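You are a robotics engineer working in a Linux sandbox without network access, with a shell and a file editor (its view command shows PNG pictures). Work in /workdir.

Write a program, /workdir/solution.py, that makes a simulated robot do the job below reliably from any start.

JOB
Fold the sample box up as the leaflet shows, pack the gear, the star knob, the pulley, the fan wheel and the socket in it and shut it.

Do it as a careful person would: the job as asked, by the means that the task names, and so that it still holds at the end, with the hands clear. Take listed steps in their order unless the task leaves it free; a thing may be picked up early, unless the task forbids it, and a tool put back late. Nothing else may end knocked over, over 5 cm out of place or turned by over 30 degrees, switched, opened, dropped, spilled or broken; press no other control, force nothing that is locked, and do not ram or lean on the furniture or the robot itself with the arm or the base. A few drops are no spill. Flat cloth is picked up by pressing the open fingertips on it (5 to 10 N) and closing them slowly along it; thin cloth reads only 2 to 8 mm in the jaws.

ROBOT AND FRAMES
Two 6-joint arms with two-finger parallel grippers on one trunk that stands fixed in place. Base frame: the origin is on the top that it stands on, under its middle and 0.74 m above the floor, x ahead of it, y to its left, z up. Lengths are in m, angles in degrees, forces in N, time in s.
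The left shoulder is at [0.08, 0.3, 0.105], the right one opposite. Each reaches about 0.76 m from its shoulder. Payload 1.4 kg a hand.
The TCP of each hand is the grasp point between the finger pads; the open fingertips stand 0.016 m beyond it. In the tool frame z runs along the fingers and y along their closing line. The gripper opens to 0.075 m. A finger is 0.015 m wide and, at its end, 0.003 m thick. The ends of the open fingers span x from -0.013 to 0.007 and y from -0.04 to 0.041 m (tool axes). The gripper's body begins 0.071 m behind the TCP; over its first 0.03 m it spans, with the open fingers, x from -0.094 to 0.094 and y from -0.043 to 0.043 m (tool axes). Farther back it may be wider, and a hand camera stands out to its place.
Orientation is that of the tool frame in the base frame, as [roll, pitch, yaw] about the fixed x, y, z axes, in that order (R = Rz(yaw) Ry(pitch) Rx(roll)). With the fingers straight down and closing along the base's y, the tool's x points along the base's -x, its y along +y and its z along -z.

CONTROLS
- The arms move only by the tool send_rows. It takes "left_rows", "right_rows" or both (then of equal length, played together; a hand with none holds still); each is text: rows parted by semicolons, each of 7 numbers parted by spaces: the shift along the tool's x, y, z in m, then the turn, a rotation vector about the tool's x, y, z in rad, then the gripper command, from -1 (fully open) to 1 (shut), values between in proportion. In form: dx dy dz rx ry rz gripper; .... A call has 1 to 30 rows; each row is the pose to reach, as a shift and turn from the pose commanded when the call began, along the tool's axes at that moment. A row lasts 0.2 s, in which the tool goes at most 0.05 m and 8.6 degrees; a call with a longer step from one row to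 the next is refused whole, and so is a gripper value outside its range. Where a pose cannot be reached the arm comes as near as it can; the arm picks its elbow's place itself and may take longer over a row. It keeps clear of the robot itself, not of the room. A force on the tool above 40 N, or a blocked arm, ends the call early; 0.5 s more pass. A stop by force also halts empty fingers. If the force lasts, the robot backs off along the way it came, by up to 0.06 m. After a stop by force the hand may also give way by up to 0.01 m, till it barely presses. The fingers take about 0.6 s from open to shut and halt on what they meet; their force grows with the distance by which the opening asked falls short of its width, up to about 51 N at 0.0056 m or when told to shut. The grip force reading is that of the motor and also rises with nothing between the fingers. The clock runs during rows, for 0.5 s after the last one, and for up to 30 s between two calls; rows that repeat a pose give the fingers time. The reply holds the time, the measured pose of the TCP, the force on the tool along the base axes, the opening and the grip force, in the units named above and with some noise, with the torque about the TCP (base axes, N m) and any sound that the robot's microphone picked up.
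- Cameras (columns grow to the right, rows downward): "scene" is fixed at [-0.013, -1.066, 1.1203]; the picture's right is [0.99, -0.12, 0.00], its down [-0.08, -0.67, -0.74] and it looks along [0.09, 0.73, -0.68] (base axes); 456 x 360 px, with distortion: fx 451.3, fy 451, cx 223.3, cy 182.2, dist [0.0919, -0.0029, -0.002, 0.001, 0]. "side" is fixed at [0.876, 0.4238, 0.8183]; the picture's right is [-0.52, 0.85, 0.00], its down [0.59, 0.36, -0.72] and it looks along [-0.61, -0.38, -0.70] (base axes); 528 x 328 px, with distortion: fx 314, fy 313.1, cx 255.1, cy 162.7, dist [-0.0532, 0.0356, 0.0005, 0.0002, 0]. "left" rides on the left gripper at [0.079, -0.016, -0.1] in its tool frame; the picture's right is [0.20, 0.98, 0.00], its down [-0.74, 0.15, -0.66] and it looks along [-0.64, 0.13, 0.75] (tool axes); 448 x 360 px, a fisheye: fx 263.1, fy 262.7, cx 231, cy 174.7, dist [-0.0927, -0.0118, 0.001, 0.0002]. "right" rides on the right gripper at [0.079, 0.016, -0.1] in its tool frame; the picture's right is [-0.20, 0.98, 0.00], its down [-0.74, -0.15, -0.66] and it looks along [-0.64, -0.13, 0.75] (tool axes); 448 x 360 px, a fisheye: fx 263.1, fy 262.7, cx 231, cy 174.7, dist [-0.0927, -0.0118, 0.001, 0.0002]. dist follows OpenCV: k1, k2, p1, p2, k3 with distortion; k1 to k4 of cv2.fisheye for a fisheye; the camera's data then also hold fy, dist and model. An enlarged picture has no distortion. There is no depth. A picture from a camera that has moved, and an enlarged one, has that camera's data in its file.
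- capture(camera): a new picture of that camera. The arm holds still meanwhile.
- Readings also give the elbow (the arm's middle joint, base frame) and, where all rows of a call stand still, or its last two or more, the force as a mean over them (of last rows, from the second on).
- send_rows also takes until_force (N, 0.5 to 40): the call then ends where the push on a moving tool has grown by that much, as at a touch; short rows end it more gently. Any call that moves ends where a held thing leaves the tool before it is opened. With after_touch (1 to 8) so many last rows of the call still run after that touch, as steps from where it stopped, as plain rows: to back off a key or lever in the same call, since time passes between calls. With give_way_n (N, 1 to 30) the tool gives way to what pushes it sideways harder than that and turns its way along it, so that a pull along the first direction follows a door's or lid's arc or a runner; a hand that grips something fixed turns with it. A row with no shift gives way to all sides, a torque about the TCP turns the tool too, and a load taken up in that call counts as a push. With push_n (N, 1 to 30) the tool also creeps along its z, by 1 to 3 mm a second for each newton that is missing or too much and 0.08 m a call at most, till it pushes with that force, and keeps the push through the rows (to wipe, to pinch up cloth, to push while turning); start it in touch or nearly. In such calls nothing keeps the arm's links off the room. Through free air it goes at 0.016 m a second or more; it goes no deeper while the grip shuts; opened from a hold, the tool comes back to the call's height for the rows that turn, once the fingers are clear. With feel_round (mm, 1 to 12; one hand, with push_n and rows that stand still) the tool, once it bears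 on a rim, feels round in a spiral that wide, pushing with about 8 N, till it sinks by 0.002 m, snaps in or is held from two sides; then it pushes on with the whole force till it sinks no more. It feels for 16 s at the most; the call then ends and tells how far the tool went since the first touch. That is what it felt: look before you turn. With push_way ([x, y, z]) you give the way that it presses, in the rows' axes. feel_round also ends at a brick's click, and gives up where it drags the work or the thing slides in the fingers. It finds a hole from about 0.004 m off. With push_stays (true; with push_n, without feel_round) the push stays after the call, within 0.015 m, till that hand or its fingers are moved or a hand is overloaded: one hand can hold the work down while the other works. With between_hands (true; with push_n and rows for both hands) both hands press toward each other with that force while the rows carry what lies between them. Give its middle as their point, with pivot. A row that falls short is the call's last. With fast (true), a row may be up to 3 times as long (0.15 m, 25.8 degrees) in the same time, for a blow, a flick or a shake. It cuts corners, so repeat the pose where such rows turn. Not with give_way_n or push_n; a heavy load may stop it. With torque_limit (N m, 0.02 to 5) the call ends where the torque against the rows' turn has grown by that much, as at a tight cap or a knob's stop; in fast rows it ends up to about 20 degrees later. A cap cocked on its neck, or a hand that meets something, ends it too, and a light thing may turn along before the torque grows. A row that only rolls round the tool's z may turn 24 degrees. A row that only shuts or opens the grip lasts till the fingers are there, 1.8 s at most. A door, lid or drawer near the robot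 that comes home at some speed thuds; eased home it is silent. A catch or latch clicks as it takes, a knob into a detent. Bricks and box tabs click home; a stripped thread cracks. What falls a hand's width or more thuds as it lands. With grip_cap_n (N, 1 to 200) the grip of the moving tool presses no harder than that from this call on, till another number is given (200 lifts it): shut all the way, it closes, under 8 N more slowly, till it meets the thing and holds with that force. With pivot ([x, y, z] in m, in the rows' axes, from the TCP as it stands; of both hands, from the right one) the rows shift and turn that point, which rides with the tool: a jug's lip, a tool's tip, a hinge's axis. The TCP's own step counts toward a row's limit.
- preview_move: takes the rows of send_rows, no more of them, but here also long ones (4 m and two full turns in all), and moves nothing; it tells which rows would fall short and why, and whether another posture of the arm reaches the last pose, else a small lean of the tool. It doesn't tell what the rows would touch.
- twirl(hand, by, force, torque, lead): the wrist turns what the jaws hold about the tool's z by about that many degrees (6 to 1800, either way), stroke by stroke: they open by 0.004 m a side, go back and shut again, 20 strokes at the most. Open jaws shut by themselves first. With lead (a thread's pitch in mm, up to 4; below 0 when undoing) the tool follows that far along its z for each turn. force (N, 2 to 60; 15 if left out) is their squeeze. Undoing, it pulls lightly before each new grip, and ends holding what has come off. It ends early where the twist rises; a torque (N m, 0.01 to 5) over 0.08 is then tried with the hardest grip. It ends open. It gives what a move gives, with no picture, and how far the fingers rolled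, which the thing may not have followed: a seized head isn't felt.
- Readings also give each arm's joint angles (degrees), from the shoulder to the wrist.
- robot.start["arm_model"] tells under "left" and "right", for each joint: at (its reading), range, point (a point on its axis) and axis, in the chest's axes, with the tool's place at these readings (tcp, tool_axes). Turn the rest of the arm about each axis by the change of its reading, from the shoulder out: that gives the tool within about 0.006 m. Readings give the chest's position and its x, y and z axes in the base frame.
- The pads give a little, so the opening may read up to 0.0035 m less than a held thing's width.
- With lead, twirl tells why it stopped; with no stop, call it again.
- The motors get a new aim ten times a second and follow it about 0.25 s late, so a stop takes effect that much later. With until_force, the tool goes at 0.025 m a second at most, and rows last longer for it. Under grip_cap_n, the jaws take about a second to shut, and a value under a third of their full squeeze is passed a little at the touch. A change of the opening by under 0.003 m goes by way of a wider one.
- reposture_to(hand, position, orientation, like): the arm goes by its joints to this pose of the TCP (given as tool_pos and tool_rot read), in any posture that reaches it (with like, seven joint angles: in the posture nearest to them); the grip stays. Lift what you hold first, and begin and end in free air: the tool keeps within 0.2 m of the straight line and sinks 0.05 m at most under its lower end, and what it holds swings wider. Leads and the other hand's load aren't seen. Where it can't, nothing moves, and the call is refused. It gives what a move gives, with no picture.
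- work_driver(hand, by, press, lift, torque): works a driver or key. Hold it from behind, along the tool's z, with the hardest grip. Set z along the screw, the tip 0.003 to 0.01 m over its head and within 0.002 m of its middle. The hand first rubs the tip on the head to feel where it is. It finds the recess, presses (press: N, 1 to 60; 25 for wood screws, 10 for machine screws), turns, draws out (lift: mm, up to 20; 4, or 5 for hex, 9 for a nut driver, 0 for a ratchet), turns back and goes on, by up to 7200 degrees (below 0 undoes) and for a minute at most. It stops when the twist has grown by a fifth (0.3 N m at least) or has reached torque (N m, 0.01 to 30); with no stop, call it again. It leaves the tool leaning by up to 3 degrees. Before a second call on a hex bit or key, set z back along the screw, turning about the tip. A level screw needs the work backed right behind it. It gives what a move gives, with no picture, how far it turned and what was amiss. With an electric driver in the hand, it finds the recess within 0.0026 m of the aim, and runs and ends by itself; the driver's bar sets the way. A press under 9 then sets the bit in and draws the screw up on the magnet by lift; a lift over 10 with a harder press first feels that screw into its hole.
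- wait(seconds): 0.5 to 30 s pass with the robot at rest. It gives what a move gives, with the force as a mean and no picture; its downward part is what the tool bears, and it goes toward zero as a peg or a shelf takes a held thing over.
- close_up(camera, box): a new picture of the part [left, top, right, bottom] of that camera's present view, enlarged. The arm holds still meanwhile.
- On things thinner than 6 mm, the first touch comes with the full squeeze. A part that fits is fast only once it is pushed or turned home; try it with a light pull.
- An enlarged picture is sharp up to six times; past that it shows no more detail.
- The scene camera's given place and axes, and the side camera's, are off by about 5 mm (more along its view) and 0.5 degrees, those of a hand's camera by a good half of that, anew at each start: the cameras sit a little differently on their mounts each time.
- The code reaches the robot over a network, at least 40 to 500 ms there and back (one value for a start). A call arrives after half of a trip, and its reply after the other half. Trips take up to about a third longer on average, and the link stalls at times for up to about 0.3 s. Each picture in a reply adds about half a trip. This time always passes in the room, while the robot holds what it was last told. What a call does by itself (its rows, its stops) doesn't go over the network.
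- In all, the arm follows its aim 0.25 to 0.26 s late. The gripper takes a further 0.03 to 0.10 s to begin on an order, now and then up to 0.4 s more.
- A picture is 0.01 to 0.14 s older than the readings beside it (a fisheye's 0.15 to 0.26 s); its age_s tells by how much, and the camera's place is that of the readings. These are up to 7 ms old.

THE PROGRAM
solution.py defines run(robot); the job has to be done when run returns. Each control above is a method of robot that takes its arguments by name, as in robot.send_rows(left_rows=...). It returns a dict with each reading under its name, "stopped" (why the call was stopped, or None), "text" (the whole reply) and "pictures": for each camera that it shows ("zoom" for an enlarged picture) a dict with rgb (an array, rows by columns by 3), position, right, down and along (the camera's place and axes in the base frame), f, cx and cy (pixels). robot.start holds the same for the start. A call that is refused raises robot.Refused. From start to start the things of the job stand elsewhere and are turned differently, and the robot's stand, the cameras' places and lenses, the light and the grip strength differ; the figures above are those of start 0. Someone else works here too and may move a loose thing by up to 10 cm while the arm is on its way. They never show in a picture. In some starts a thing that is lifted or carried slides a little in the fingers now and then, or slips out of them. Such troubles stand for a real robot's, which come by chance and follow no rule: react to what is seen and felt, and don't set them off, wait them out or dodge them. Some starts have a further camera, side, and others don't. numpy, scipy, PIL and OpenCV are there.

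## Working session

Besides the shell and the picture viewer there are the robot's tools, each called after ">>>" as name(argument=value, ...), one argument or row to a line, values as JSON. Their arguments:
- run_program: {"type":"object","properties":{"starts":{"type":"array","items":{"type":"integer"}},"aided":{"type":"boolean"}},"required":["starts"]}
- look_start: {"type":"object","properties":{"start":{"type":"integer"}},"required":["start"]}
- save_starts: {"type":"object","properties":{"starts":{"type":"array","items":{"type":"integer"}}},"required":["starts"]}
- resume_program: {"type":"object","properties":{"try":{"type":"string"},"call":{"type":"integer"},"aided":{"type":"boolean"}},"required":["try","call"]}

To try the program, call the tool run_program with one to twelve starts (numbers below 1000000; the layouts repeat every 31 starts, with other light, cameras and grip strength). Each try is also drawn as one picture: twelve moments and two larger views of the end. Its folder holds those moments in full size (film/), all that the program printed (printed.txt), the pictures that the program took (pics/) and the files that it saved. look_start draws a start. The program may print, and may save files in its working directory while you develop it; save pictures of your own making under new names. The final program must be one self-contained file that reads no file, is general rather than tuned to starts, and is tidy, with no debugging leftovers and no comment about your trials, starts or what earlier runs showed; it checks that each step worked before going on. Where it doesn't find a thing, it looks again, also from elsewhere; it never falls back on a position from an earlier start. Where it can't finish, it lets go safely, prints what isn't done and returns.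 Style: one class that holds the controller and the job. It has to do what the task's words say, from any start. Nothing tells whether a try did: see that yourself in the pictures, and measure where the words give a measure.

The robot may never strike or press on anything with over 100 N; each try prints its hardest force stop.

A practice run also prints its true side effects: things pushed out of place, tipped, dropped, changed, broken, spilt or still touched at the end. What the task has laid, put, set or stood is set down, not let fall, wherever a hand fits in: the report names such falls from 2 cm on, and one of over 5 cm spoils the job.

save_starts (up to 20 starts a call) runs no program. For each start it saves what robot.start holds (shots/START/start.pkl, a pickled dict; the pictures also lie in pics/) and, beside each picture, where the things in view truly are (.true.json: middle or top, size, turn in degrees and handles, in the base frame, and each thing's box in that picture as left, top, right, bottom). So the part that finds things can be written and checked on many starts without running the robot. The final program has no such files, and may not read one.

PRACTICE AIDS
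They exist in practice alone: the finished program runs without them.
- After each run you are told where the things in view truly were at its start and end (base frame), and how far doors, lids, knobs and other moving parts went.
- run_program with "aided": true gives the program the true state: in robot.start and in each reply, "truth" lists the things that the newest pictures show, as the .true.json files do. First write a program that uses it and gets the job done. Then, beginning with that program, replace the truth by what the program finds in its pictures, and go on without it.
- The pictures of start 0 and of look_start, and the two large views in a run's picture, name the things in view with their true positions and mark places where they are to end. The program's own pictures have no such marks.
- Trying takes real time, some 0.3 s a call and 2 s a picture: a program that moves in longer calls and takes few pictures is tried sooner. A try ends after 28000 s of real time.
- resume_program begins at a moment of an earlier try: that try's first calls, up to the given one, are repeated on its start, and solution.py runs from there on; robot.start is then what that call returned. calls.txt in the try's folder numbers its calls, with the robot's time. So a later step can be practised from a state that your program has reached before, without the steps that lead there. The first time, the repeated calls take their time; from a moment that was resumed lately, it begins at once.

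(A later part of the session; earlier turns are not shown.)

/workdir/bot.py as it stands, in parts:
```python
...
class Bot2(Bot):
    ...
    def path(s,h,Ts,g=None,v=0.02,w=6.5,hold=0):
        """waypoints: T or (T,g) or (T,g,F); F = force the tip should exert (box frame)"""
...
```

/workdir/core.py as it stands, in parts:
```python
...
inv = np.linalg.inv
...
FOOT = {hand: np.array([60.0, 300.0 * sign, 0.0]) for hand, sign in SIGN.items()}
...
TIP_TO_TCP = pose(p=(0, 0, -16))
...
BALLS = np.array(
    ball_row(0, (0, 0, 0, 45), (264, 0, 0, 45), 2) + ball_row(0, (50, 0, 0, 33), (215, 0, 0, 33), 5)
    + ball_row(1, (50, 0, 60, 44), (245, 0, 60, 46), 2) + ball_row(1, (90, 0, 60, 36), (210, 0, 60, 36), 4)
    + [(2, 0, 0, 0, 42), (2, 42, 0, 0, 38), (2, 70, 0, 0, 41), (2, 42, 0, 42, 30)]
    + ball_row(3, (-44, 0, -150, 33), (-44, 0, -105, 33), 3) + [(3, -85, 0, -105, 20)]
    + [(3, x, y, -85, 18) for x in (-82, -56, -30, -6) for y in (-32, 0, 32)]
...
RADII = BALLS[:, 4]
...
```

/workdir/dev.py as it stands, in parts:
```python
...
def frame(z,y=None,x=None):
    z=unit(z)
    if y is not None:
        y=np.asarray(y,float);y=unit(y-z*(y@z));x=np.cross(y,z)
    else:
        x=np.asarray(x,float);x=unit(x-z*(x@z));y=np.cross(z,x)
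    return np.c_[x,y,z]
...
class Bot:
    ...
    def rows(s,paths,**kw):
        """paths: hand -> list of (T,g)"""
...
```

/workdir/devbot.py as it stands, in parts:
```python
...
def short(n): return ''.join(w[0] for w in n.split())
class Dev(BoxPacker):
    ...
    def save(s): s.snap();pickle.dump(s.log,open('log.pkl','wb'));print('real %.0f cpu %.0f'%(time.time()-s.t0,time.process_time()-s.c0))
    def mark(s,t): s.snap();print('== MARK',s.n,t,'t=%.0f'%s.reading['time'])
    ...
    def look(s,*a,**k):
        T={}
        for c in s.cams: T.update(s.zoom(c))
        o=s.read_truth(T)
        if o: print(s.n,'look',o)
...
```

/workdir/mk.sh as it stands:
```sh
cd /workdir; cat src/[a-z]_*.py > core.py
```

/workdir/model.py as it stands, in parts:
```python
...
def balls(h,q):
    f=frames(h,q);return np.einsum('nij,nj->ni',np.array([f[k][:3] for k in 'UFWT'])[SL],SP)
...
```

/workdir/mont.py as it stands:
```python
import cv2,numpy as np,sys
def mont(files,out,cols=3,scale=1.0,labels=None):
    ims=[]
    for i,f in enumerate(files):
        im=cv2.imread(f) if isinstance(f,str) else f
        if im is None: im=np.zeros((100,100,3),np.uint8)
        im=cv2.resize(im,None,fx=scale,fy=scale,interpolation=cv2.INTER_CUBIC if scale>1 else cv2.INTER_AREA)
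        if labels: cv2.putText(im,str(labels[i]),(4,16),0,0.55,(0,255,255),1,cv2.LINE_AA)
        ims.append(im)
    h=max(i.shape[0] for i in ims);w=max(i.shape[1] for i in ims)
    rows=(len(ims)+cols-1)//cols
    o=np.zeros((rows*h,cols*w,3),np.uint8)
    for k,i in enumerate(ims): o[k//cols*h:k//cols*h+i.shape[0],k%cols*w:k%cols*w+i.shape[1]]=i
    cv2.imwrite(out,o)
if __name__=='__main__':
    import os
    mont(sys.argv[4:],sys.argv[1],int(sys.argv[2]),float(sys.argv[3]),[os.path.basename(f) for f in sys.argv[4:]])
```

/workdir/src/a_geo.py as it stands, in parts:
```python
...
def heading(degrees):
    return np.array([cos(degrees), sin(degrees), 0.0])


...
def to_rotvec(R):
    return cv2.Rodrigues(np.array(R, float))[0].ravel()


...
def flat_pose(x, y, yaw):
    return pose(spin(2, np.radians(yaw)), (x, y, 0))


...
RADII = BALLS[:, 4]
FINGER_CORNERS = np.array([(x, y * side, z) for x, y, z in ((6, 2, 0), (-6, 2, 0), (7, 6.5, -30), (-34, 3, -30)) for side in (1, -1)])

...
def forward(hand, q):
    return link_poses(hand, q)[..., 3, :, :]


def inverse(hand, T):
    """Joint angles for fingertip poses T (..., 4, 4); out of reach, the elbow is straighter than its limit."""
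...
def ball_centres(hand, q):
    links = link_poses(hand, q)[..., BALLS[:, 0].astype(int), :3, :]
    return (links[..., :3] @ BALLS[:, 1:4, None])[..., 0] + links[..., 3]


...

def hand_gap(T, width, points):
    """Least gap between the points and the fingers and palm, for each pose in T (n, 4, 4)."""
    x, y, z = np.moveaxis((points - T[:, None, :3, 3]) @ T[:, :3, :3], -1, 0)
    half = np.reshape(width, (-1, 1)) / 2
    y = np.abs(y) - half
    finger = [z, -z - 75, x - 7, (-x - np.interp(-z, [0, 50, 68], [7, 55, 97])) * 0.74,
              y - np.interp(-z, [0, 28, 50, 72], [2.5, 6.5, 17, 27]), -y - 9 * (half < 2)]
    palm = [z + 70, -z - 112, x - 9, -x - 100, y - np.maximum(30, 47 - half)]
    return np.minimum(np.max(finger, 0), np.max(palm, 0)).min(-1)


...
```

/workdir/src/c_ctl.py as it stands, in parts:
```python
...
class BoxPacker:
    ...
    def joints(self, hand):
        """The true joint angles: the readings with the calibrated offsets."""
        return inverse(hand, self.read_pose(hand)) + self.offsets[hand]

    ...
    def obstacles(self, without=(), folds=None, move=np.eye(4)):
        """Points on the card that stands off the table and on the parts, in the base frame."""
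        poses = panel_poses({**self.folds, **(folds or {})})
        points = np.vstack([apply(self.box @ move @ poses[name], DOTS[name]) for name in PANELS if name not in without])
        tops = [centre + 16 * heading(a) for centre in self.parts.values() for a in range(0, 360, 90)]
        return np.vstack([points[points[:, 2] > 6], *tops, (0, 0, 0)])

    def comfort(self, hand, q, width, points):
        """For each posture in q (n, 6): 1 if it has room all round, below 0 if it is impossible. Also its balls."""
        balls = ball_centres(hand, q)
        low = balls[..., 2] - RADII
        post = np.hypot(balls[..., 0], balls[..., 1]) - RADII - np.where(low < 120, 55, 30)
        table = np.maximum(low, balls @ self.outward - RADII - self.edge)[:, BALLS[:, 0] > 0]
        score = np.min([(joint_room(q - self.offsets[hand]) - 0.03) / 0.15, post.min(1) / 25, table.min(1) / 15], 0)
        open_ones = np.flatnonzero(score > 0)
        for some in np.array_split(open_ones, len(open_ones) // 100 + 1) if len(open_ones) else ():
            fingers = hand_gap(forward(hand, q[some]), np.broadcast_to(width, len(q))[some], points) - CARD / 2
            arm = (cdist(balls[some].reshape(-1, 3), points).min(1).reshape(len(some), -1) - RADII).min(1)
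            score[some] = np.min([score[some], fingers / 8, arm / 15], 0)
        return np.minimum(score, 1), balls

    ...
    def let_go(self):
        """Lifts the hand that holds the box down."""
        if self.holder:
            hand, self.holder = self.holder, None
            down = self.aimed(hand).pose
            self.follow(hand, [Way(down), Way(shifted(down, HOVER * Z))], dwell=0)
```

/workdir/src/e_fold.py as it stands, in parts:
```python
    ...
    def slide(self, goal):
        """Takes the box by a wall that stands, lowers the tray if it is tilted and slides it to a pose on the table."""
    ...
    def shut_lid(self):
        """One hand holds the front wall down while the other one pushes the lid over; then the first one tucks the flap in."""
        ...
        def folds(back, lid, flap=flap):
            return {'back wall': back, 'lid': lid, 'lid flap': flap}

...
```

View /workdir/runs/045_start1/film.png

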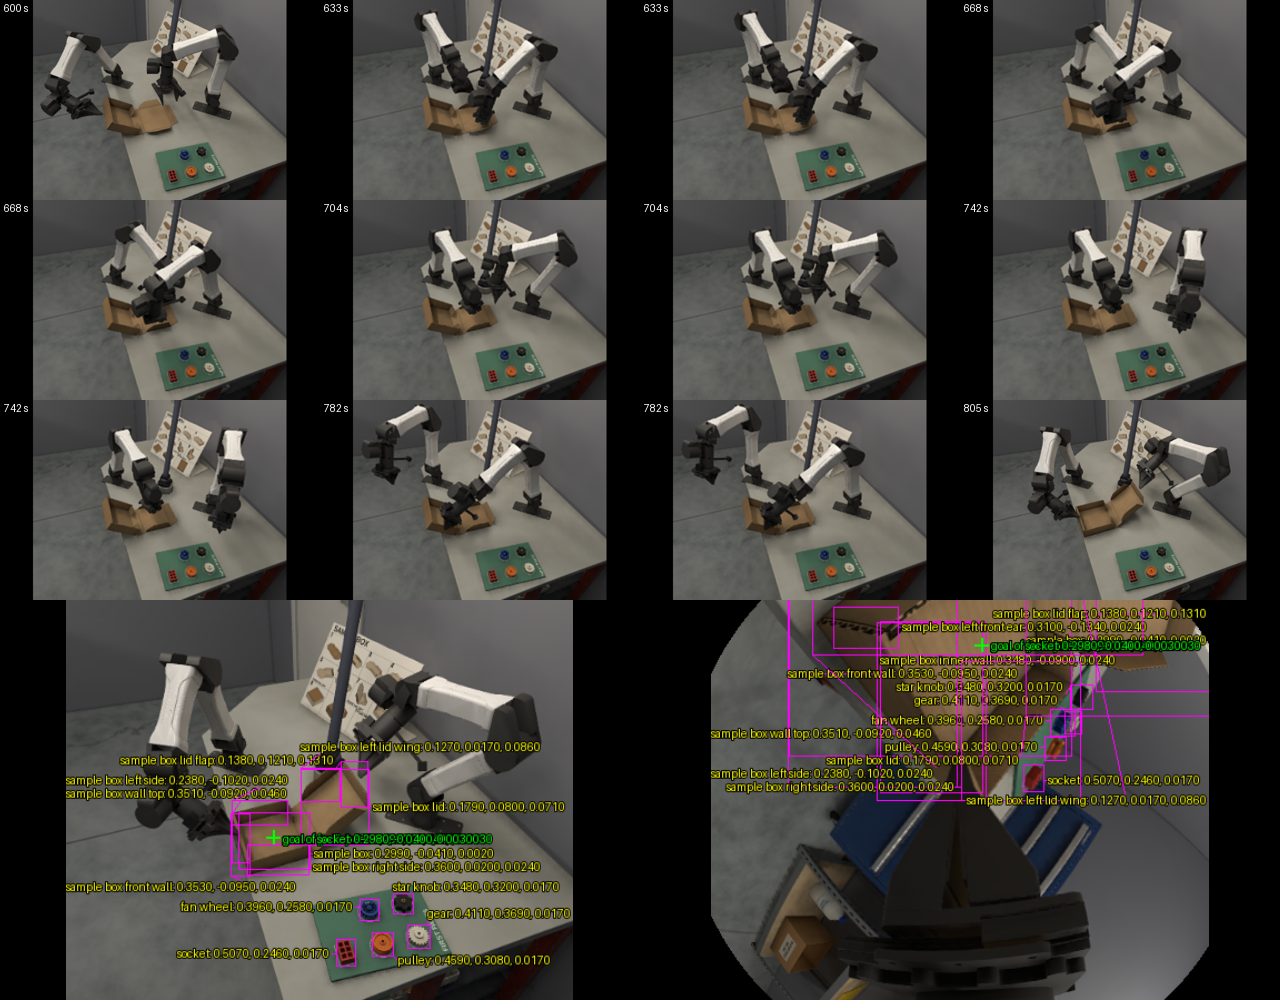

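```bash
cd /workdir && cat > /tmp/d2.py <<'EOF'
import sys;sys.path.insert(0,'/workdir')
from devbot import *
L=pickle.load(open('runs/045_start1/log.pkl','rb'))
for l in L[-3:]:
    print(l['n'],l['control'],{k:v for k,v in l['r'].items() if k.startswith('left')})
st=pickle.loads(L[-1]['state']);print(st['aim'],st['box'])
r=L[-1]['r'];b=Dev.__new__(Dev);b.__dict__.update(st)
q=b.joints('left');print(np.degrees(q));B=ball_centres('left',q)
for x,rr,l in zip(B,RADII,BALLS): print(l[:4],x,rr,round(np.hypot(*x[:2])-rr))
EOF
python3 /tmp/d2.py
```

```text
422 close_up {'left_tool_pos': [0.3251, 0.3656, 0.1568], 'left_tool_rot': [175.9, 19.4, 177.5], 'left_ft_force': [2.0, 0.4, 1.2], 'left_moment': [-0.01, -0.02, 0.01], 'left_width': 0.0001, 'left_grasp_force': 37.9, 'left_joint angles': [-12.2, -8.4, 0.0, 105.0, 63.6, 89.2, -13.9], 'left_elbow': [0.0414, 0.2976, 0.3672]}
423 send_rows {'left_tool_pos': [0.3251, 0.3655, 0.1568], 'left_tool_rot': [175.9, 19.4, 177.5], 'left_ft_force': [1.5, 0.3, 1.6], 'left_moment': [0.02, -0.01, 0.05], 'left_width': 0.0001, 'left_grasp_force': 37.6, 'left_joint angles': [-12.2, -8.4, 0.0, 105.0, 63.6, 89.2, -13.9], 'left_elbow': [0.0414, 0.2976, 0.3672]}
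424 send_rows {'left_tool_pos': [0.1223, 0.1391, 0.1552], 'left_tool_rot': [133.7, 17.7, 65.0], 'left_ft_force': [0.0, -0.2, 1.3], 'left_moment': [0.07, 0.05, -0.08], 'left_width': 0.0001, 'left_grasp_force': 37.4, 'left_joint angles': [113.1, -39.3, 0.0, 134.3, 65.5, 135.7, -2.7], 'left_elbow': [0.1163, 0.4355, 0.3086], 'left hand out of reach, approached as far as the arm can': "row 17 (row 17: the arm would meet the robot's body; short by 0.003 m and 1.0 degrees)", "left joints allow a turn about the tool's z of": [140.0, 0.0]}
{'left': Way(pose=array([[0.4, 0.7, 0.6, 134],
       [0.9, -0.1, -0.5, 130],
       [-0.3, 0.7, -0.6, 146],
       [0.0, 0.0, 0.0, 1.0]]), width=0.0, force=array([0.0, 0.0, 0.0])), 'right': Way(pose=array([[-0.9, -0.5, -0.1, 352],
       [-0.4, 0.5, 0.8, -94],
       [-0.4, 0.7, -0.6, 52],
       [0.0, 0.0, 0.0, 1.0]]), width=0, force=array([0.0, 0.0, -16.0]))} [[0.7 -0.7 0.0 299]
 [0.7 0.7 0.0 -41]
 [0.0 0.0 1.0 0.0]
 [0.0 0.0 0.0 1.0]]
[113 -39 135 65 138 -1.4]
[0.0 0.0 0.0 0.0] [52 282 105] 45.0 241
[0.0 264 0.0 0.0] [119 436 309] 45.0 406
[0.0 50 0.0 0.0] [65 311 144] 33.0 284
[0.0 91 0.0 0.0] [75 335 176] 33.0 310
[0.0 132 0.0 0.0] [85 359 208] 33.0 336
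[0.0 174 0.0 0.0] [96 383 239] 33.0 362
[0.0 215 0.0 0.0] [106 407 271] 33.0 388
[1.0 50 0.0 60] [97 384 364] 44.0 352
[1.0 245 0.0 60] [19.5 206 345] 46.0 161
[1.0 90 0.0 60] [81 348 360] 36.0 321
[1.0 130 0.0 60] [65 311 356] 36.0 282
[1.0 170 0.0 60] [49 275 352] 36.0 243
[1.0 210 0.0 60] [33 238 348] 36.0 205
[2.0 0.0 0.0 0.0] [9.5 183 275] 42.0 142
[2.0 42 0.0 0.0] [-6.2 147 290] 38.0 109
[2.0 70 0.0 0.0] [-16.7 123 299] 41.0 83
[2.0 42 0.0 42] [-0.5 160 329] 30.0 130
[3.0 -44 0.0 -150] [29 167 255] 33.0 137
[3.0 -44 0.0 -128] [42 156 241] 33.0 128
[3.0 -44 0.0 -105] [55 145 226] 33.0 122
[3.0 -85 0.0 -105] [39 109 240] 20.0 96
[3.0 -82 -32 -85] [29 104 203] 18.0 90
[3.0 -82 0.0 -85] [52 102 226] 18.0 96
[3.0 -82 32 -85] [75 100 249] 18.0 107
[3.0 -56 -32 -85] [40 126 195] 18.0 114
[3.0 -56 0.0 -85] [62 124 218] 18.0 121
[3.0 -56 32 -85] [85 122 240] 18.0 131
[3.0 -30 -32 -85] [50 148 187] 18.0 139
[3.0 -30 0.0 -85] [72 147 209] 18.0 145
[3.0 -30 32 -85] [95 145 232] 18.0 155
[3.0 -6.0 -32 -85] [59 169 179] 18.0 161
[3.0 -6.0 0.0 -85] [82 167 202] 18.0 168
[3.0 -6.0 32 -85] [104 165 224] 18.0 178
[3.0 5.0 0.0 -122] [64 195 221] 9.0 197
[3.0 18.8 0.0 -122] [70 207 217] 9.0 210
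[3.0 32 0.0 -122] [75 219 213] 9.0 223
[3.0 46 0.0 -122] [80 231 208] 9.0 236
[3.0 60 0.0 -122] [86 243 204] 9.0 248
[3.0 82 0.0 -120] [96 261 195] 22.0 256
```

```bash
cd /workdir && cat > solution.py <<'EOF'
import sys;sys.path.insert(0,'/workdir')
from devbot import *
def run(robot):
    b=BoxPacker(robot);rng=np.random.default_rng(0);out=[]
    for i in range(150):
        hand='left'
        q0=inverse(hand,b.commanded[hand])
        for t in range(1000):
            q=np.radians([rng.uniform(60,135),rng.uniform(-55,30),rng.uniform(90,165),rng.uniform(10,87),rng.uniform(30,170),rng.uniform(-110,110)])
            if i%3==0: q[0]=rng.uniform(0,.7)
            T=forward(hand,q)
            if 40<T[2,3]<220 and T[2,2]<-.3: break
        Q=np.linspace(q0,q,31)[1:];o=inv(b.commanded[hand]@TIP_TO_TCP);rows=[]
        for x in Q:
            s=o@forward(hand,x)@TIP_TO_TCP;rows.append(' '.join('%.6f'%n for n in [*s[:3,3]/1000,*to_rotvec(s[:3,:3]),1]))
        try: r=robot.preview_move(left_rows=';'.join(rows));t=r['text']
        except robot.Refused as e: t='REF '+str(e)
        out.append((Q,t))
        if i<4: print(t[:600])
    pickle.dump(out,open('prev.pkl','wb'))
EOF
```

```text
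(no output)
```

>>> run_program(
  starts=[1],
  aided=true,
)

```text
start 1: the program ran to its end; ended at 32 s after 150 calls; force stops 0; side effects: none; picture: runs/046_start1/film.png
truly, at the start (base frame, m): sample box middle [0.224, 0.011, 0.002], turned 70.0 degrees; gear middle [0.411, 0.369, 0.017], turned -142.0 degrees; sample box inside top [0.223, 0.011, 0.003], turned 70.0 degrees; star knob middle [0.348, 0.32, 0.017], turned -142.0 degrees; pulley middle [0.459, 0.308, 0.017], turned -142.0 degrees; fan wheel middle [0.396, 0.258, 0.017], turned -142.0 degrees; socket middle [0.507, 0.246, 0.017], turned -142.0 degrees; sample board middle [0.424, 0.288, 0.004], turned -142.0 degrees; sample box left front ear middle [0.283, -0.126, 0.002], turned to -0.0 degrees (shut 90.0, open 0.0); sample box right front ear middle [0.357, 0.079, 0.002], turned to -0.0 degrees (shut 90.0, open 0.0); sample box right side middle [0.261, 0.114, 0.002], turned to 0.0 degrees (shut 90.0, open 0.0); sample box inner wall middle [0.366, -0.04, 0.002], turned to 0.0 degrees (shut 90.0, open 0.0); sample box wall top middle [0.342, -0.032, 0.002], turned to -0.0 degrees (shut 90.0, open 0.0); sample box right back ear middle [0.169, 0.147, 0.002], turned to 0.0 degrees (shut 90.0, open 0.0); sample box front wall middle [0.318, -0.023, 0.002], turned to -0.0 degrees (shut 90.0, open 0.0); sample box left side middle [0.187, -0.092, 0.002], turned to 0.0 degrees (shut 90.0, open 0.0)
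truly, at the end (base frame, m): sample box middle [0.224, 0.011, 0.002], turned 70.0 degrees; gear middle [0.411, 0.369, 0.017], turned -142.0 degrees; sample box inside top [0.223, 0.011, 0.003], turned 70.0 degrees; star knob middle [0.348, 0.32, 0.017], turned -142.0 degrees; pulley middle [0.459, 0.308, 0.017], turned -142.0 degrees; fan wheel middle [0.396, 0.258, 0.017], turned -142.0 degrees; socket middle [0.507, 0.246, 0.017], turned -142.0 degrees; sample board middle [0.424, 0.288, 0.004], turned -142.0 degrees; sample box left front ear middle [0.283, -0.126, 0.002], turned to -0.0 degrees (shut 90.0, open 0.0); sample box right front ear middle [0.357, 0.079, 0.002], turned to -0.0 degrees (shut 90.0, open 0.0); sample box right side middle [0.261, 0.114, 0.002], turned to 0.0 degrees (shut 90.0, open 0.0); sample box inner wall middle [0.366, -0.04, 0.002], turned to 0.0 degrees (shut 90.0, open 0.0); sample box wall top middle [0.342, -0.032, 0.002], turned to -0.0 degrees (shut 90.0, open 0.0); sample box right back ear middle [0.169, 0.147, 0.002], turned to 0.0 degrees (shut 90.0, open 0.0); sample box front wall middle [0.318, -0.023, 0.002], turned to -0.0 degrees (shut 90.0, open 0.0); sample box left side middle [0.187, -0.092, 0.002], turned to 0.0 degrees (shut 90.0, open 0.0)
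truly, parts that move: sample box left front ear turns from 90 (shut) to 0 (open) degrees: -0 at the start, -0 to -0 on the way, -0 at the end; sample box right front ear turns from 90 (shut) to 0 (open) degrees: -0 at the start, -0 to -0 on the way, -0 at the end; sample box right side turns from 90 (shut) to 0 (open) degrees: 0 at the start, 0 to 0 on the way, 0 at the end; sample box inner wall turns from 90 (shut) to 0 (open) degrees: 0 at the start, 0 to 0 on the way, 0 at the end; sample box wall top turns from 90 (shut) to 0 (open) degrees: -0 at the start, -0 to -0 on the way, -0 at the end; sample box right back ear turns from 90 (shut) to 0 (open) degrees: 0 at the start, 0 to 0 on the way, 0 at the end; sample box front wall turns from 90 (shut) to 0 (open) degrees: -0 at the start, -0 to -0 on the way, -0 at the end; sample box left side turns from 90 (shut) to 0 (open) degrees: 0 at the start, 0 to 0 on the way, 0 at the end
left hand would fall short: row 28, 29, 30 (row 28: the arm would meet the robot's body; short by 0.01 m and 5.0 degrees; no clear posture reaches the last pose from here; it does with the tool turned by [-13.0, 15.0, -22.0] degrees about the base axes)
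every row is in reach
left hand would fall short: row 23, 24, 25, 26, 27, 28, 29, 30 (row 23: the arm would meet the robot's body; short by 0.017 m and 5.0 degrees; no clear posture reaches the last pose from here)
every row is in reach
```

```bash
cd /workdir && cat > /tmp/d3.py <<'EOF'
import sys,re;sys.path.insert(0,'/workdir')
from devbot import *
O=pickle.load(open('runs/046_start1/prev.pkl','rb'))
def feats(q):
    B=ball_centres('left',q);post=np.hypot(B[:,0],B[:,1])-RADII;k=post.argmin()
    hand=BALLS[:,0]==3;up=BALLS[:,0]==0
    D=cdist(B[hand],B[up])-RADII[hand][:,None]-RADII[up];i,j=np.unravel_index(D.argmin(),D.shape)
    fo=BALLS[:,0]==1;D2=cdist(B[hand],B[fo])-RADII[hand][:,None]-RADII[fo];i2,j2=np.unravel_index(D2.argmin(),D2.shape)
    base=np.hypot(*(B[hand,:2]-FOOT['left'][:2]).T)-RADII[hand]
    return post[k],B[k],D.min(),BALLS[hand][i,1:4],j,D2.min(),BALLS[hand][i2,1:4],base.min()
ok=[]
for Q,t in O:
    m=re.search(r'\(row (\d+): ([^;]*); short by ([\d.]+) m and ([\d.]+)',t)
    if m:
        k=int(m[1])-1;f=feats(Q[k]);g=feats(Q[k-1])
        print(m[2][-12:],m[3],m[4],np.degrees(Q[k]),'post %.0f>%.0f'%(g[0],f[0]),f[1],'own %.0f>%.0f'%(g[2],f[2]),f[3],f[4],'fore %.0f'%f[5],'base %.0f'%f[7])
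        ok+=[feats(q) for q in Q[:k]]
    else: ok+=[feats(q) for q in Q]
print('ok min own',np.sort([f[2] for f in ok])[:20])
P=sorted([(f[0],f[1][2]) for f in ok])[:40];print(np.array(P).T)
EOF
python3 /tmp/d3.py
```

```text
robot's body 0.01 5.0 [1.3 -6.5 154 73 34 73] post 228>222 [128 203 140] own 7>3 [-82 32 -85] 0 fore 17 base 54
robot's body 0.017 5.0 [100 -13.0 119 46 108 -27] post -8>-32 [7.5 -4.9 322] own 127>124 [82 0.0 -120] 0 fore 26 base 162
robot's body 0.009 1.0 [55 8.6 128 83 93 34] post 166>165 [63 176 189] own 46>43 [82 0.0 -120] 3 fore 27 base 102
robot's body 0.006 1.0 [6.3 -19.9 133 80 127 -2.8] post 261>262 [59 300 389] own 18>13 [82 0.0 -120] 3 fore 23 base 30
robot's body 0.015 7.0 [101 -6.6 148 24 140 -83] post -12>-11 [6.0 30 159] own 127>117 [-44 0.0 -150] 0 fore 19 base 181
robot's body 0.015 2.0 [88 15.8 90 40 43 32] post -17>0 [-22 3.2 234] own 187>187 [82 0.0 -120] 1 fore 20 base 286
robot's body 0.02 3.0 [91 9.4 101 43 42 46] post 1>10 [54 -13.4 336] own 181>181 [82 0.0 -120] 5 fore 20 base 257
robot's body 0.004 2.0 [58 -15.2 144 51 149 51] post 175>169 [155 149 252] own 23>21 [82 0.0 -120] 0 fore 16 base 75
robot's body 0.006 2.0 [87 23 90 76 85 -31] post 51>31 [45 -17.5 143] own 127>129 [82 0.0 -120] 5 fore 27 base 227
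robot's body 0.018 4.0 [83 16.6 102 75 70 -21] post 38>13 [30 -10.3 146] own 92>91 [82 0.0 -120] 4 fore 26 base 171
robot's body 0.004 2.0 [97 -46 139 56 142 6.6] post 87>92 [39 127 312] own 15>8 [82 0.0 -120] 0 fore 18 base 31
robot's body 0.004 1.0 [92 -46 136 67 117 22] post 99>102 [55 132 306] own 1>-8 [82 0.0 -120] 0 fore 25 base 7
robot's body 0.008 2.0 [2.7 8.7 138 76 63 42] post 239>232 [168 191 189] own 37>28 [-6.0 32 -85] 0 fore 25 base 91
he shoulder) 0.011 203.0 [83 -16.6 102 82 48 -98] post 26>34 [13.8 50 313] own 166>165 [-6.0 -32 -85] 3 fore 21 base 173
robot's body 0.037 3.0 [109 22 91 33 115 55] post -16>6 [-37 19.1 342] own 252>254 [-44 0.0 -150] 1 fore 25 base 390
robot's body 0.01 4.0 [5.5 -9.9 156 71 141 -48] post 260>259 [35 302 365] own 12>8 [-56 -32 -85] 0 fore 19 base 56
he shoulder) 0.008 122.0 [95 6.3 126 27 119 -94] post 12>-6 [35 3.9 179] own 218>213 [-44 0.0 -150] 0 fore 24 base 274
robot's body 0.027 6.0 [86 14.3 98 82 52 -46] post 4>-10 [-2.7 7.2 201] own 112>113 [82 0.0 -120] 3 fore 23 base 186
robot's body 0.004 2.0 [62 -28 143 49 146 20] post 163>153 [169 95 240] own 0>-6 [82 0.0 -120] 0 fore 17 base 56
robot's body 0.009 3.0 [13.8 -42 141 50 52 -26] post 250>245 [180 191 190] own 3>-3 [82 0.0 -120] 0 fore 23 base 57
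robot's body 0.015 314.0 [112 -23 106 67 96 -72] post 18>30 [-4.2 48 306] own 183>183 [-6.0 -32 -85] 3 fore 27 base 171
robot's body 0.009 3.0 [7.3 11.1 138 79 99 -61] post 263>263 [80 297 105] own 25>15 [-30 -32 -85] 0 fore 27 base 80
robot's body 0.01 2.0 [67 -1.6 127 35 44 89] post 29>18 [37 14.6 249] own 196>191 [-56 32 -85] 0 fore 20 base 246
robot's body 0.013 2.0 [81 -21 126 47 73 40] post 45>37 [41 36 210] own 119>116 [82 0.0 -120] 0 fore 26 base 149
robot's body 0.012 2.0 [93 12.1 92 46 78 13.0] post 7>-4 [4.5 17.8 190] own 187>190 [82 0.0 -120] 4 fore 27 base 266
robot's body 0.008 2.0 [14.2 -12.9 141 50 143 13.9] post 261>261 [79 295 105] own 3>-6 [82 0.0 -120] 0 fore 18 base 56
robot's body 0.014 2.0 [73 15.9 103 78 56 21] post 63>39 [55 12.6 174] own 95>95 [82 0.0 -120] 5 fore 23 base 184
robot's body 0.013 3.0 [108 -5.0 112 67 124 35] post -25>-6 [6.4 9.7 191] own 98>94 [82 0.0 -120] 0 fore 23 base 142
robot's body 0.008 1.0 [69 -0.3 117 63 51 48] post 59>43 [59 17.9 197] own 140>141 [82 0.0 -120] 4 fore 22 base 190
robot's body 0.007 3.0 [101 -2.3 129 58 132 11.0] post -17>-40 [-1.1 -0.4 193] own 42>33 [82 0.0 -120] 0 fore 21 base 89
robot's body 0.009 3.0 [104 7.6 108 81 135 63] post -38>-30 [-13.7 7.9 313] own 113>110 [82 0.0 -120] 0 fore 21 base 170
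robot's body 0.006 1.0 [95 -1.8 91 76 89 -19.7] post -2>-11 [-4.2 6.0 265] own 110>111 [82 0.0 -120] 5 fore 27 base 158
robot's body 0.016 3.0 [94 3.7 119 25 73 2.2] post 13>-1 [39 -14.7 225] own 156>155 [82 0.0 -120] 0 fore 26 base 220
robot's body 0.037 6.0 [96 12.2 97 32 62 -0.8] post 4>-17 [1.6 -4.4 158] own 214>218 [82 0.0 -120] 4 fore 25 base 288
robot's body 0.012 4.0 [77 -28 133 84 49 -59] post 93>98 [25 114 188] own 16>5 [82 0.0 -120] 0 fore 22 base 47
robot's body 0.008 1.0 [0.3 10.6 133 73 105 5.9] post 265>265 [80 300 105] own 3>-5 [82 0.0 -120] 3 fore 26 base 57
he shoulder) 0.007 293.0 [119 -29 127 80 127 -62] post 62>79 [-45 111 288] own 87>78 [-82 -32 -85] 0 fore 23 base 108
robot's body 0.003 0.0 [82 5.5 111 53 119 59] post 35>24 [32 34 123] own 181>182 [82 0.0 -120] 0 fore 24 base 246
robot's body 0.012 1.0 [80 -4.9 116 31 71 77] post -16>-4 [-4.1 -3.4 243] own 238>237 [-44 0.0 -150] 4 fore 26 base 278
robot's body 0.008 2.0 [91 -1.4 106 52 83 -48] post 20>1 [9.8 -16.6 207] own 186>190 [82 0.0 -120] 3 fore 27 base 240
robot's body 0.007 2.0 [81 -18.3 123 34 58 -22] post 23>2 [19.6 -5.8 268] own 127>125 [82 0.0 -120] 0 fore 24 base 182
robot's body 0.002 3.0 [101 4.5 155 56 155 -17.9] post 57>68 [23 107 59] own 25>23 [82 0.0 -120] 3 fore 14 base 65
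robot's body 0.021 4.0 [90 29 90 69 141 67] post 30>13 [33 -12.8 76] own 203>204 [-44 0.0 -150] 1 fore 19 base 292
robot's body 0.008 2.0 [81 -1.4 113 52 66 -40] post 43>14 [25 -19.3 198] own 141>139 [82 0.0 -120] 0 fore 25 base 199
robot's body 0.004 1.0 [102 5.0 111 81 119 30] post -24>-34 [-4.1 -1.4 233] own 63>59 [82 0.0 -120] 3 fore 24 base 119
robot's body 0.01 7.0 [106 -6.7 122 85 109 -19.2] post -19>-5 [-16.0 33 226] own 46>45 [82 0.0 -120] 4 fore 26 base 81
robot's body 0.016 4.0 [19.1 -19.6 136 84 48 -65] post 210>201 [146 164 194] own 8>-3 [82 0.0 -120] 0 fore 21 base 51
robot's body 0.005 1.0 [81 -25 130 44 72 32] post 52>42 [52 30 216] own 97>92 [82 0.0 -120] 0 fore 26 base 130
robot's body 0.008 4.0 [109 -36 133 79 104 -6.9] post 68>79 [-2.7 120 281] own 4>-0 [82 0.0 -120] 3 fore 27 base 8
robot's body 0.009 2.0 [100 -10.9 129 20 131 88] post -13>-30 [2.5 -11.0 295] own 217>212 [-44 0.0 -150] 0 fore 22 base 248
robot's body 0.006 2.0 [78 -26 138 56 39 -30] post 55>52 [39 58 180] own 7>-0 [82 0.0 -120] 0 fore 19 base 61
robot's body 0.016 2.0 [85 -23 133 43 81 44] post 45>38 [36 43 184] own 107>104 [82 0.0 -120] 0 fore 27 base 150
robot's body 0.008 2.0 [10.2 -4.2 147 74 127 -37] post 261>261 [61 300 368] own 16>9 [-30 -32 -85] 0 fore 23 base 68
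robot's body 0.006 1.0 [24 -38 138 85 55 66] post 149>147 [55 160 274] own 26>13 [-82 32 -85] 0 fore 23 base 61
robot's body 0.006 2.0 [94 -4.8 118 35 102 -78] post 15>1 [40 14.8 264] own 228>227 [-44 0.0 -150] 3 fore 27 base 270
robot's body 0.009 3.0 [88 9.1 125 39 152 79] post 39>25 [68 22 237] own 187>184 [-6.0 32 -85] 0 fore 15 base 248
he shoulder) 0.011 317.0 [94 18.7 115 82 124 -78] post 16>-5 [35 -21 228] own 126>117 [-82 -32 -85] 0 fore 23 base 182
robot's body 0.02 6.0 [96 -9.2 120 39 99 -45] post 13>-8 [30 -0.2 293] own 164>163 [82 0.0 -120] 0 fore 27 base 211
robot's body 0.011 4.0 [85 -21 127 55 47 -77] post 12>18 [-3.3 36 240] own 137>131 [-6.0 -32 -85] 0 fore 21 base 178
robot's body 0.004 1.0 [102 3.8 99 49 109 -18.7] post -26>-29 [-2.0 17.2 374] own 166>167 [82 0.0 -120] 4 fore 26 base 226
robot's body 0.011 3.0 [93 0.7 90 79 78 -53] post -15>-5 [28 5.6 279] own 159>163 [82 0.0 -120] 5 fore 27 base 216
ok min own [0.3 1.1 2.2 2.6 3.0 3.4 4.1 6.2 6.7 7.2 7.7 8.1 8.4 8.8 10.6 10.9 11.0 11.4 12.3 13.0]
[[-38 -29 -28 -26 -25 -24 -19.8 -19.5 -17.0 -16.7 -16.0 -15.7 -14.7 -14.6 -12.8 -12.1 -9.6 -9.2 -8.9 -7.5 -6.4 -5.8 -5.5 -5.0 -4.6 -4.3 -4.1 -2.5 -2.1 0.8 1.3 2.8 3.5 3.5 4.4 4.7 5.2 6.6 7.1 7.8]
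 [316 287 345 374 286 319 233 229 232 199 240 343 319 267 278 165 346 375 230 323 307 289 244 262 237 322 236 264 405 244 171 408 160 200 285 245 242 265 191 280]]
```

```bash
cd /workdir && python3 - <<'EOF'
p='src/a_geo.py';s=open(p).read()
s=s.replace('''def hand_gap(T, width, points):''','''def own_gap(balls):
    """Least gap between an arm's hand and its upper arm, for each set of balls."""
    hand, upper = BALLS[:, 0] == 3, BALLS[:, 0] == 0
    distance = np.linalg.norm(balls[:, hand, None] - balls[:, None, upper], axis=-1)
    return (distance - RADII[hand, None] - RADII[upper]).min((1, 2))


def hand_gap(T, width, points):''')
s=s.replace("FINGER_CORNERS =","POST = np.array([(42 if z < 110 else 28) * heading(a) + z * Z for a in range(-90, 91, 60) for z in range(10, 300, 32)])\nFINGER_CORNERS =")
open(p,'w').write(s)
p='src/c_ctl.py';s=open(p).read()
s=s.replace('''"""Points on the card that stands off the table and on the parts, in the base frame."""''','''"""Points on the card that stands off the table, on the parts and on the robot's post, in the base frame."""''')
s=s.replace("*tops, (0, 0, 0)])","*tops, POST])")
s=s.replace("""        post = np.hypot(balls[..., 0], balls[..., 1]) - RADII - np.where(low < 120, 55, 30)
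""","""        post = np.hypot(balls[..., 0], balls[..., 1]) - RADII - np.where(low < 120, 55, 30)
""")
s=s.replace("post.min(1) / 25, table.min(1) / 15], 0)","post.min(1) / 25, table.min(1) / 15,\n                        (own_gap(balls) - 28) / 25], 0)")
open(p,'w').write(s)
EOF
sh mk.sh; cat m2.py
```

```text
from mock import *
import io,contextlib
class Done(Exception): pass
class R(MockDev):
    def choose(s,what,work,partners):
        w,p=BoxPacker.choose(s,what,work,partners);m=lambda o,L:[r.merit for r in L if r.option is o][0]
        raise Done('%s%.2f/%s%.2f'%(w.hand[0],m(w,work),p.hand[0],m(p,partners)))
    def rate(s,o,sc): return BoxPacker.rate(s,o,sc)
m=Mock(1);b=R(m);setup(b,1);b.parts={}
b.folds.update({k:90. for k in b.folds});b.folds.update({'floor':0.,'back wall':36.,'lid':0.,'lid flap':53.})
for yaw in(45,30,15,0,-15):
    for x,y in((286,0),(330,-40),(300,-40),(330,0),(360,0),(300,40),(340,40),(380,40),(260,-60)):
        b.box=flat_pose(x,y,yaw)
        try: b.shut_lid()
        except Done as e: r=str(e)
        except Trouble: r='-'
        over=max(apply(b.box,PANELS['floor'].outline)@b.outward)-b.edge
        print('(%d,%d) %s o%d'%(x,y,r,over),end=' | ')
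    print('yaw',yaw)
```

```bash
cd /workdir && time python3 m2.py
```

```text
(286,0) - o-46 | (330,-40) - o13 | (300,-40) - o-8 | (330,0) - o-15 | (360,0) - o6 | (300,40) - o-64 | (340,40) - o-36 | (380,40) - o-8 | (260,-60) - o-22 | yaw 45
(286,0) - o-26 | (330,-40) - o32 | (300,-40) - o11 | (330,0) - o4 | (360,0) - o25 | (300,40) - o-44 | (340,40) - o-16 | (380,40) l0.06/r0.90 o11 | (260,-60) - o-2 | yaw 30
(286,0) - o-13 | (330,-40) l0.57/r0.93 o46 | (300,-40) l0.06/r1.00 o24 | (330,0) l0.16/r1.00 o17 | (360,0) l0.91/r1.00 o39 | (300,40) - o-31 | (340,40) l0.44/r1.00 o-3 | (380,40) l0.95/r1.00 o24 | (260,-60) - o10 | yaw 15
(286,0) l0.35/r1.00 o-7 | (330,-40) l1.00/r1.00 o51 | (300,-40) l1.00/r1.00 o30 | (330,0) l0.90/r1.00 o23 | (360,0) l0.90/r1.00 o44 | (300,40) l0.47/r1.00 o-25 | (340,40) l0.89/r1.00 o2 | (380,40) l0.90/r1.00 o30 | (260,-60) l0.45/r1.00 o16 | yaw 0
(286,0) l0.80/r1.00 o-9 | (330,-40) l0.90/r1.00 o49 | (300,-40) l0.90/r1.00 o28 | (330,0) l0.80/r1.00 o21 | (360,0) l0.80/r1.00 o42 | (300,40) l0.80/r1.00 o-27 | (340,40) l0.80/r1.00 o0 | (380,40) l0.80/r1.00 o28 | (260,-60) l0.90/r0.88 o14 | yaw -15
real	0m22.282s
user	0m22.025s
sys	0m0.150s
```

```bash
cd /workdir && cat > solution.py <<'EOF'
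import sys;sys.path.insert(0,'/workdir')
from devbot import *
def run(robot):
    b=Dev(robot,'045_start1',418)
    b.view=((0,60,50),420)
    try:
        b.cams=('scene','side')
        b.let_go();b.look();print({short(k):round(v) for k,v in b.folds.items()},b.box[:2,3])
        if b.folds['lid flap']<45 or b.folds['floor']>2: return
        b.slide(flat_pose(310,-25,0));b.mark('closing station')
        b.parts={}
        b.shut_lid()
    finally: b.save()
EOF
```

```text
(no output)
```

>>> resume_program(
  try="045_start1",
  call=418,
  aided=true,
)

```text
start 1: the program ran to its end; ended at 865 s after 59 calls; force stops 1, the hardest at 48 N; side effects: none; picture: runs/047_start1/film.png
truly, at the start (base frame, m): sample box middle [0.224, 0.011, 0.002], turned 70.0 degrees; gear middle [0.411, 0.369, 0.017], turned -142.0 degrees; sample box inside top [0.223, 0.011, 0.003], turned 70.0 degrees; star knob middle [0.348, 0.32, 0.017], turned -142.0 degrees; pulley middle [0.459, 0.308, 0.017], turned -142.0 degrees; fan wheel middle [0.396, 0.258, 0.017], turned -142.0 degrees; socket middle [0.507, 0.246, 0.017], turned -142.0 degrees; sample board middle [0.424, 0.288, 0.004], turned -142.0 degrees; sample box left front ear middle [0.283, -0.126, 0.002], turned to -0.0 degrees (shut 90.0, open 0.0); sample box right front ear middle [0.357, 0.079, 0.002], turned to -0.0 degrees (shut 90.0, open 0.0); sample box right side middle [0.261, 0.114, 0.002], turned to 0.0 degrees (shut 90.0, open 0.0); sample box inner wall middle [0.366, -0.04, 0.002], turned to 0.0 degrees (shut 90.0, open 0.0); sample box wall top middle [0.342, -0.032, 0.002], turned to -0.0 degrees (shut 90.0, open 0.0); sample box right back ear middle [0.169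, 0.147, 0.002], turned to 0.0 degrees (shut 90.0, open 0.0); sample box front wall middle [0.318, -0.023, 0.002], turned to -0.0 degrees (shut 90.0, open 0.0); sample box left side middle [0.187, -0.092, 0.002], turned to 0.0 degrees (shut 90.0, open 0.0)
truly, at the end (base frame, m): sample box middle [0.309, -0.031, 0.002], turned 0.0 degrees; gear middle [0.411, 0.369, 0.017], turned -142.0 degrees; sample box inside top [0.309, -0.03, 0.003], turned 0.0 degrees; star knob middle [0.348, 0.32, 0.017], turned -142.0 degrees; pulley middle [0.459, 0.308, 0.017], turned -142.0 degrees; fan wheel middle [0.396, 0.258, 0.017], turned -142.0 degrees; socket middle [0.507, 0.246, 0.017], turned -142.0 degrees; sample box lid flap middle [0.309, -0.095, 0.064], turned to 87.9 degrees (shut 90.0, open 0.0); sample box wall top middle [0.309, -0.105, 0.046], turned to 94.2 degrees (shut 90.0, open 0.0); sample box inner wall middle [0.309, -0.101, 0.024], turned to 84.9 degrees (shut 90.0, open 0.0); sample box lid middle [0.309, -0.021, 0.064], turned to 80.2 degrees (shut 90.0, open 0.0); sample box front wall middle [0.309, -0.108, 0.024], turned to 89.3 degrees (shut 90.0, open 0.0); sample box back wall middle [0.309, 0.047, 0.024], turned to 85.8 degrees (shut 90.0, open 0.0); sample box left front ear middle [0.251, -0.105, 0.024], turned to 89.6 degrees (shut 90.0, open 0.0); sample box left back ear middle [0.248, 0.042, 0.024], turned to 89.2 degrees (shut 90.0, open 0.0); sample box right front ear middle [0.367, -0.105, 0.024], turned to 89.6 degrees (shut 90.0, open 0.0)
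truly, parts that move: sample box left front ear turns from 90 (shut) to 0 (open) degrees: -0 at the start, -14.6 to 162.8 on the way, 89.6 at the end; sample box right front ear turns from 90 (shut) to 0 (open) degrees: -0 at the start, -13.8 to 156.7 on the way, 89.6 at the end; sample box right side turns from 90 (shut) to 0 (open) degrees: 0 at the start, 0 to 141 on the way, 90.2 at the end; sample box inner wall turns from 90 (shut) to 0 (open) degrees: 0 at the start, 0 to 109.8 on the way, 84.9 at the end; sample box wall top turns from 90 (shut) to 0 (open) degrees: -0 at the start, -0 to 100.1 on the way, 94.2 at the end; sample box right back ear turns from 90 (shut) to 0 (open) degrees: 0 at the start, -13.7 to 148.3 on the way, 89.3 at the end; sample box front wall turns from 90 (shut) to 0 (open) degrees: -0 at the start, -0 to 91.5 on the way, 89.3 at the end; sample box left side turns from 90 (shut) to 0 (open) degrees: 0 at the start, 0 to 141.4 on the way, 89.6 at the end
{'fw': 89, 'wt': 91, 'iw': 88, 'bw': 36, 'l': 0, 'lf': 53, 'ls': 89, 'lfe': 90, 'lbe': 87, 'llw': 96, 'rs': 90, 'rfe': 90, 'rbe': 86, 'rlw': 89, 'f': 0} [299 -41]
  slide the box: r ('left side', 0, -1, 0) [-87 0.0 24]
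427 pinch r at [-87 0.1 24] lag [0.5 -0.1 -0.5] F [-0.1 0.3 -0.3] w 2.2 
432 look moved [-1.4 -2.1] 0 
== MARK 432 closing station t=811
  shut the lid: l (-1, 15, 0) m0.76 (7) | (-1, 0, 0) [0.0 -52] m1.00
441 rise l at [-1.3 99 164] lag [1.3 -0.6 0.4] F [-1.7 0.8 -1.1] w 0.0 l=4
443 over l at [-1.3 85 128] lag [1.3 1.3 -2.4] F [0.6 1.5 2.1] w 0.0 
445 over l at [-1.9 88 73] lag [1.9 2.5 -4.2] F [0.1 0.1 2.7] w 45.3 bw=90 lbe=90 l=6 rbe=90
447 over l at [-2.4 65 59] lag [2.4 2.4 -4.3] F [1.7 8.8 4.9] w 49.2 moved [0.3 -2.0] -0 lbe=105 l=32 rbe=105
449 over l at [-1.4 62 54] lag [1.4 2.4 -1.9] F [1.0 5.4 1.0] w 47.5 moved [0.3 -2.0] -0 lbe=108 l=47 rbe=108
451 over l at [-1.3 59 50] lag [1.3 2.5 -1.3] F [-2.6 4.8 2.3] w 45.2 moved [0.3 -2.0] -0 l=61
453 relax l at [-0.1 61 49] lag [0.1 0.7 -0.6] F [-3.0 1.7 2.4] w 45.5 moved [0.3 -2.0] -0 lbe=94
456 look moved [0.3 -2.0] -0 lbe=91 rbe=91
== MARK 456 clasped t=844
458 tuck r at [-0.5 -74 94] lag [0.5 0.6 -0.8] F [-0.3 -0.9 1.9] w 0.0 lbe=89 l=63 lf=61 rbe=89
460 tuck r at [-0.8 -68 84] lag [0.8 -0.5 -0.8] F [0.7 -2.9 2.1] w 0.0 bw=88 l=67 lf=76
462 tuck r at [-1.1 -62 78] lag [1.1 -2.1 -0.5] F [4.9 -4.7 0.7] w 0.0 bw=86 l=70 lf=89
464 tuck r at [-1.2 -58 74] lag [1.2 -3.9 -2.2] F [-0.9 -3.7 0.3] w 0.0 l=72 lf=97
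466 tuck r at [-1.4 -60 64] lag [1.4 -5.1 -3.7] F [-0.3 -1.8 2.4] w 0.0 moved [0.0 2.7] 0 l=76 lf=95
468 tuck r at [-1.8 -63 55] lag [1.8 -4.0 -2.5] F [4.3 -1.1 0.9] w 0.0 moved [-0.7 2.7] -0 l=80 lf=89
471 free r at [-1.4 -53 82] lag [1.4 0.6 -0.2] F [-2.0 -0.1 0.0] w 0.0 bw=89 l=76 lf=92
  >> 472 stopped in row 9 (right hand): the force on the tool passed its limit at 48 N (the readings are from after the stop); the commanded pose is now the measured one
473 press r at [-6.0 -41 77] lag [0.0 0.0 0.0] F [-0.6 -3.4 9.9] w 0.0 bw=85 iw=84 l=80 lf=87 wt=94
477 look moved [0.0 -2.0] -0 
real 143 cpu 1
```

```bash
cd /workdir && ls runs/047_start1/pics | tr '\n' ' ' && python3 mont.py v/a.png 4 0.8 $(ls runs/047_start1/pics/*.png | tail -16)
```

```text
468_zoom.json 468_zoom.png 469_zoom.json 469_zoom.png 470_zoom.json 470_zoom.png 474_zoom.json 474_zoom.png 475_zoom.json 475_zoom.png 478_zoom.json 478_zoom.png 482_zoom.json 482_zoom.png 483_zoom.json 483_zoom.png 485_zoom.json 485_zoom.png 486_zoom.json 486_zoom.png 489_zoom.json 489_zoom.png 490_zoom.json 490_zoom.png 492_zoom.json 492_zoom.png 494_zoom.json 494_zoom.png 496_zoom.json 496_zoom.png 498_zoom.json 498_zoom.png 500_zoom.json 500_zoom.png 502_zoom.json 502_zoom.png 504_zoom.json 504_zoom.png 507_zoom.json 507_zoom.png 508_zoom.json 508_zoom.png 510_zoom.json 510_zoom.png 512_zoom.json 512_zoom.png 514_zoom.json 514_zoom.png 516_zoom.json 516_zoom.png 518_zoom.json 518_zoom.png 520_zoom.json 520_zoom.png 523_zoom.json 523_zoom.png 525_zoom.json 525_zoom.png 528_zoom.json 528_zoom.png 529_zoom.json 529_zoom.png 
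```

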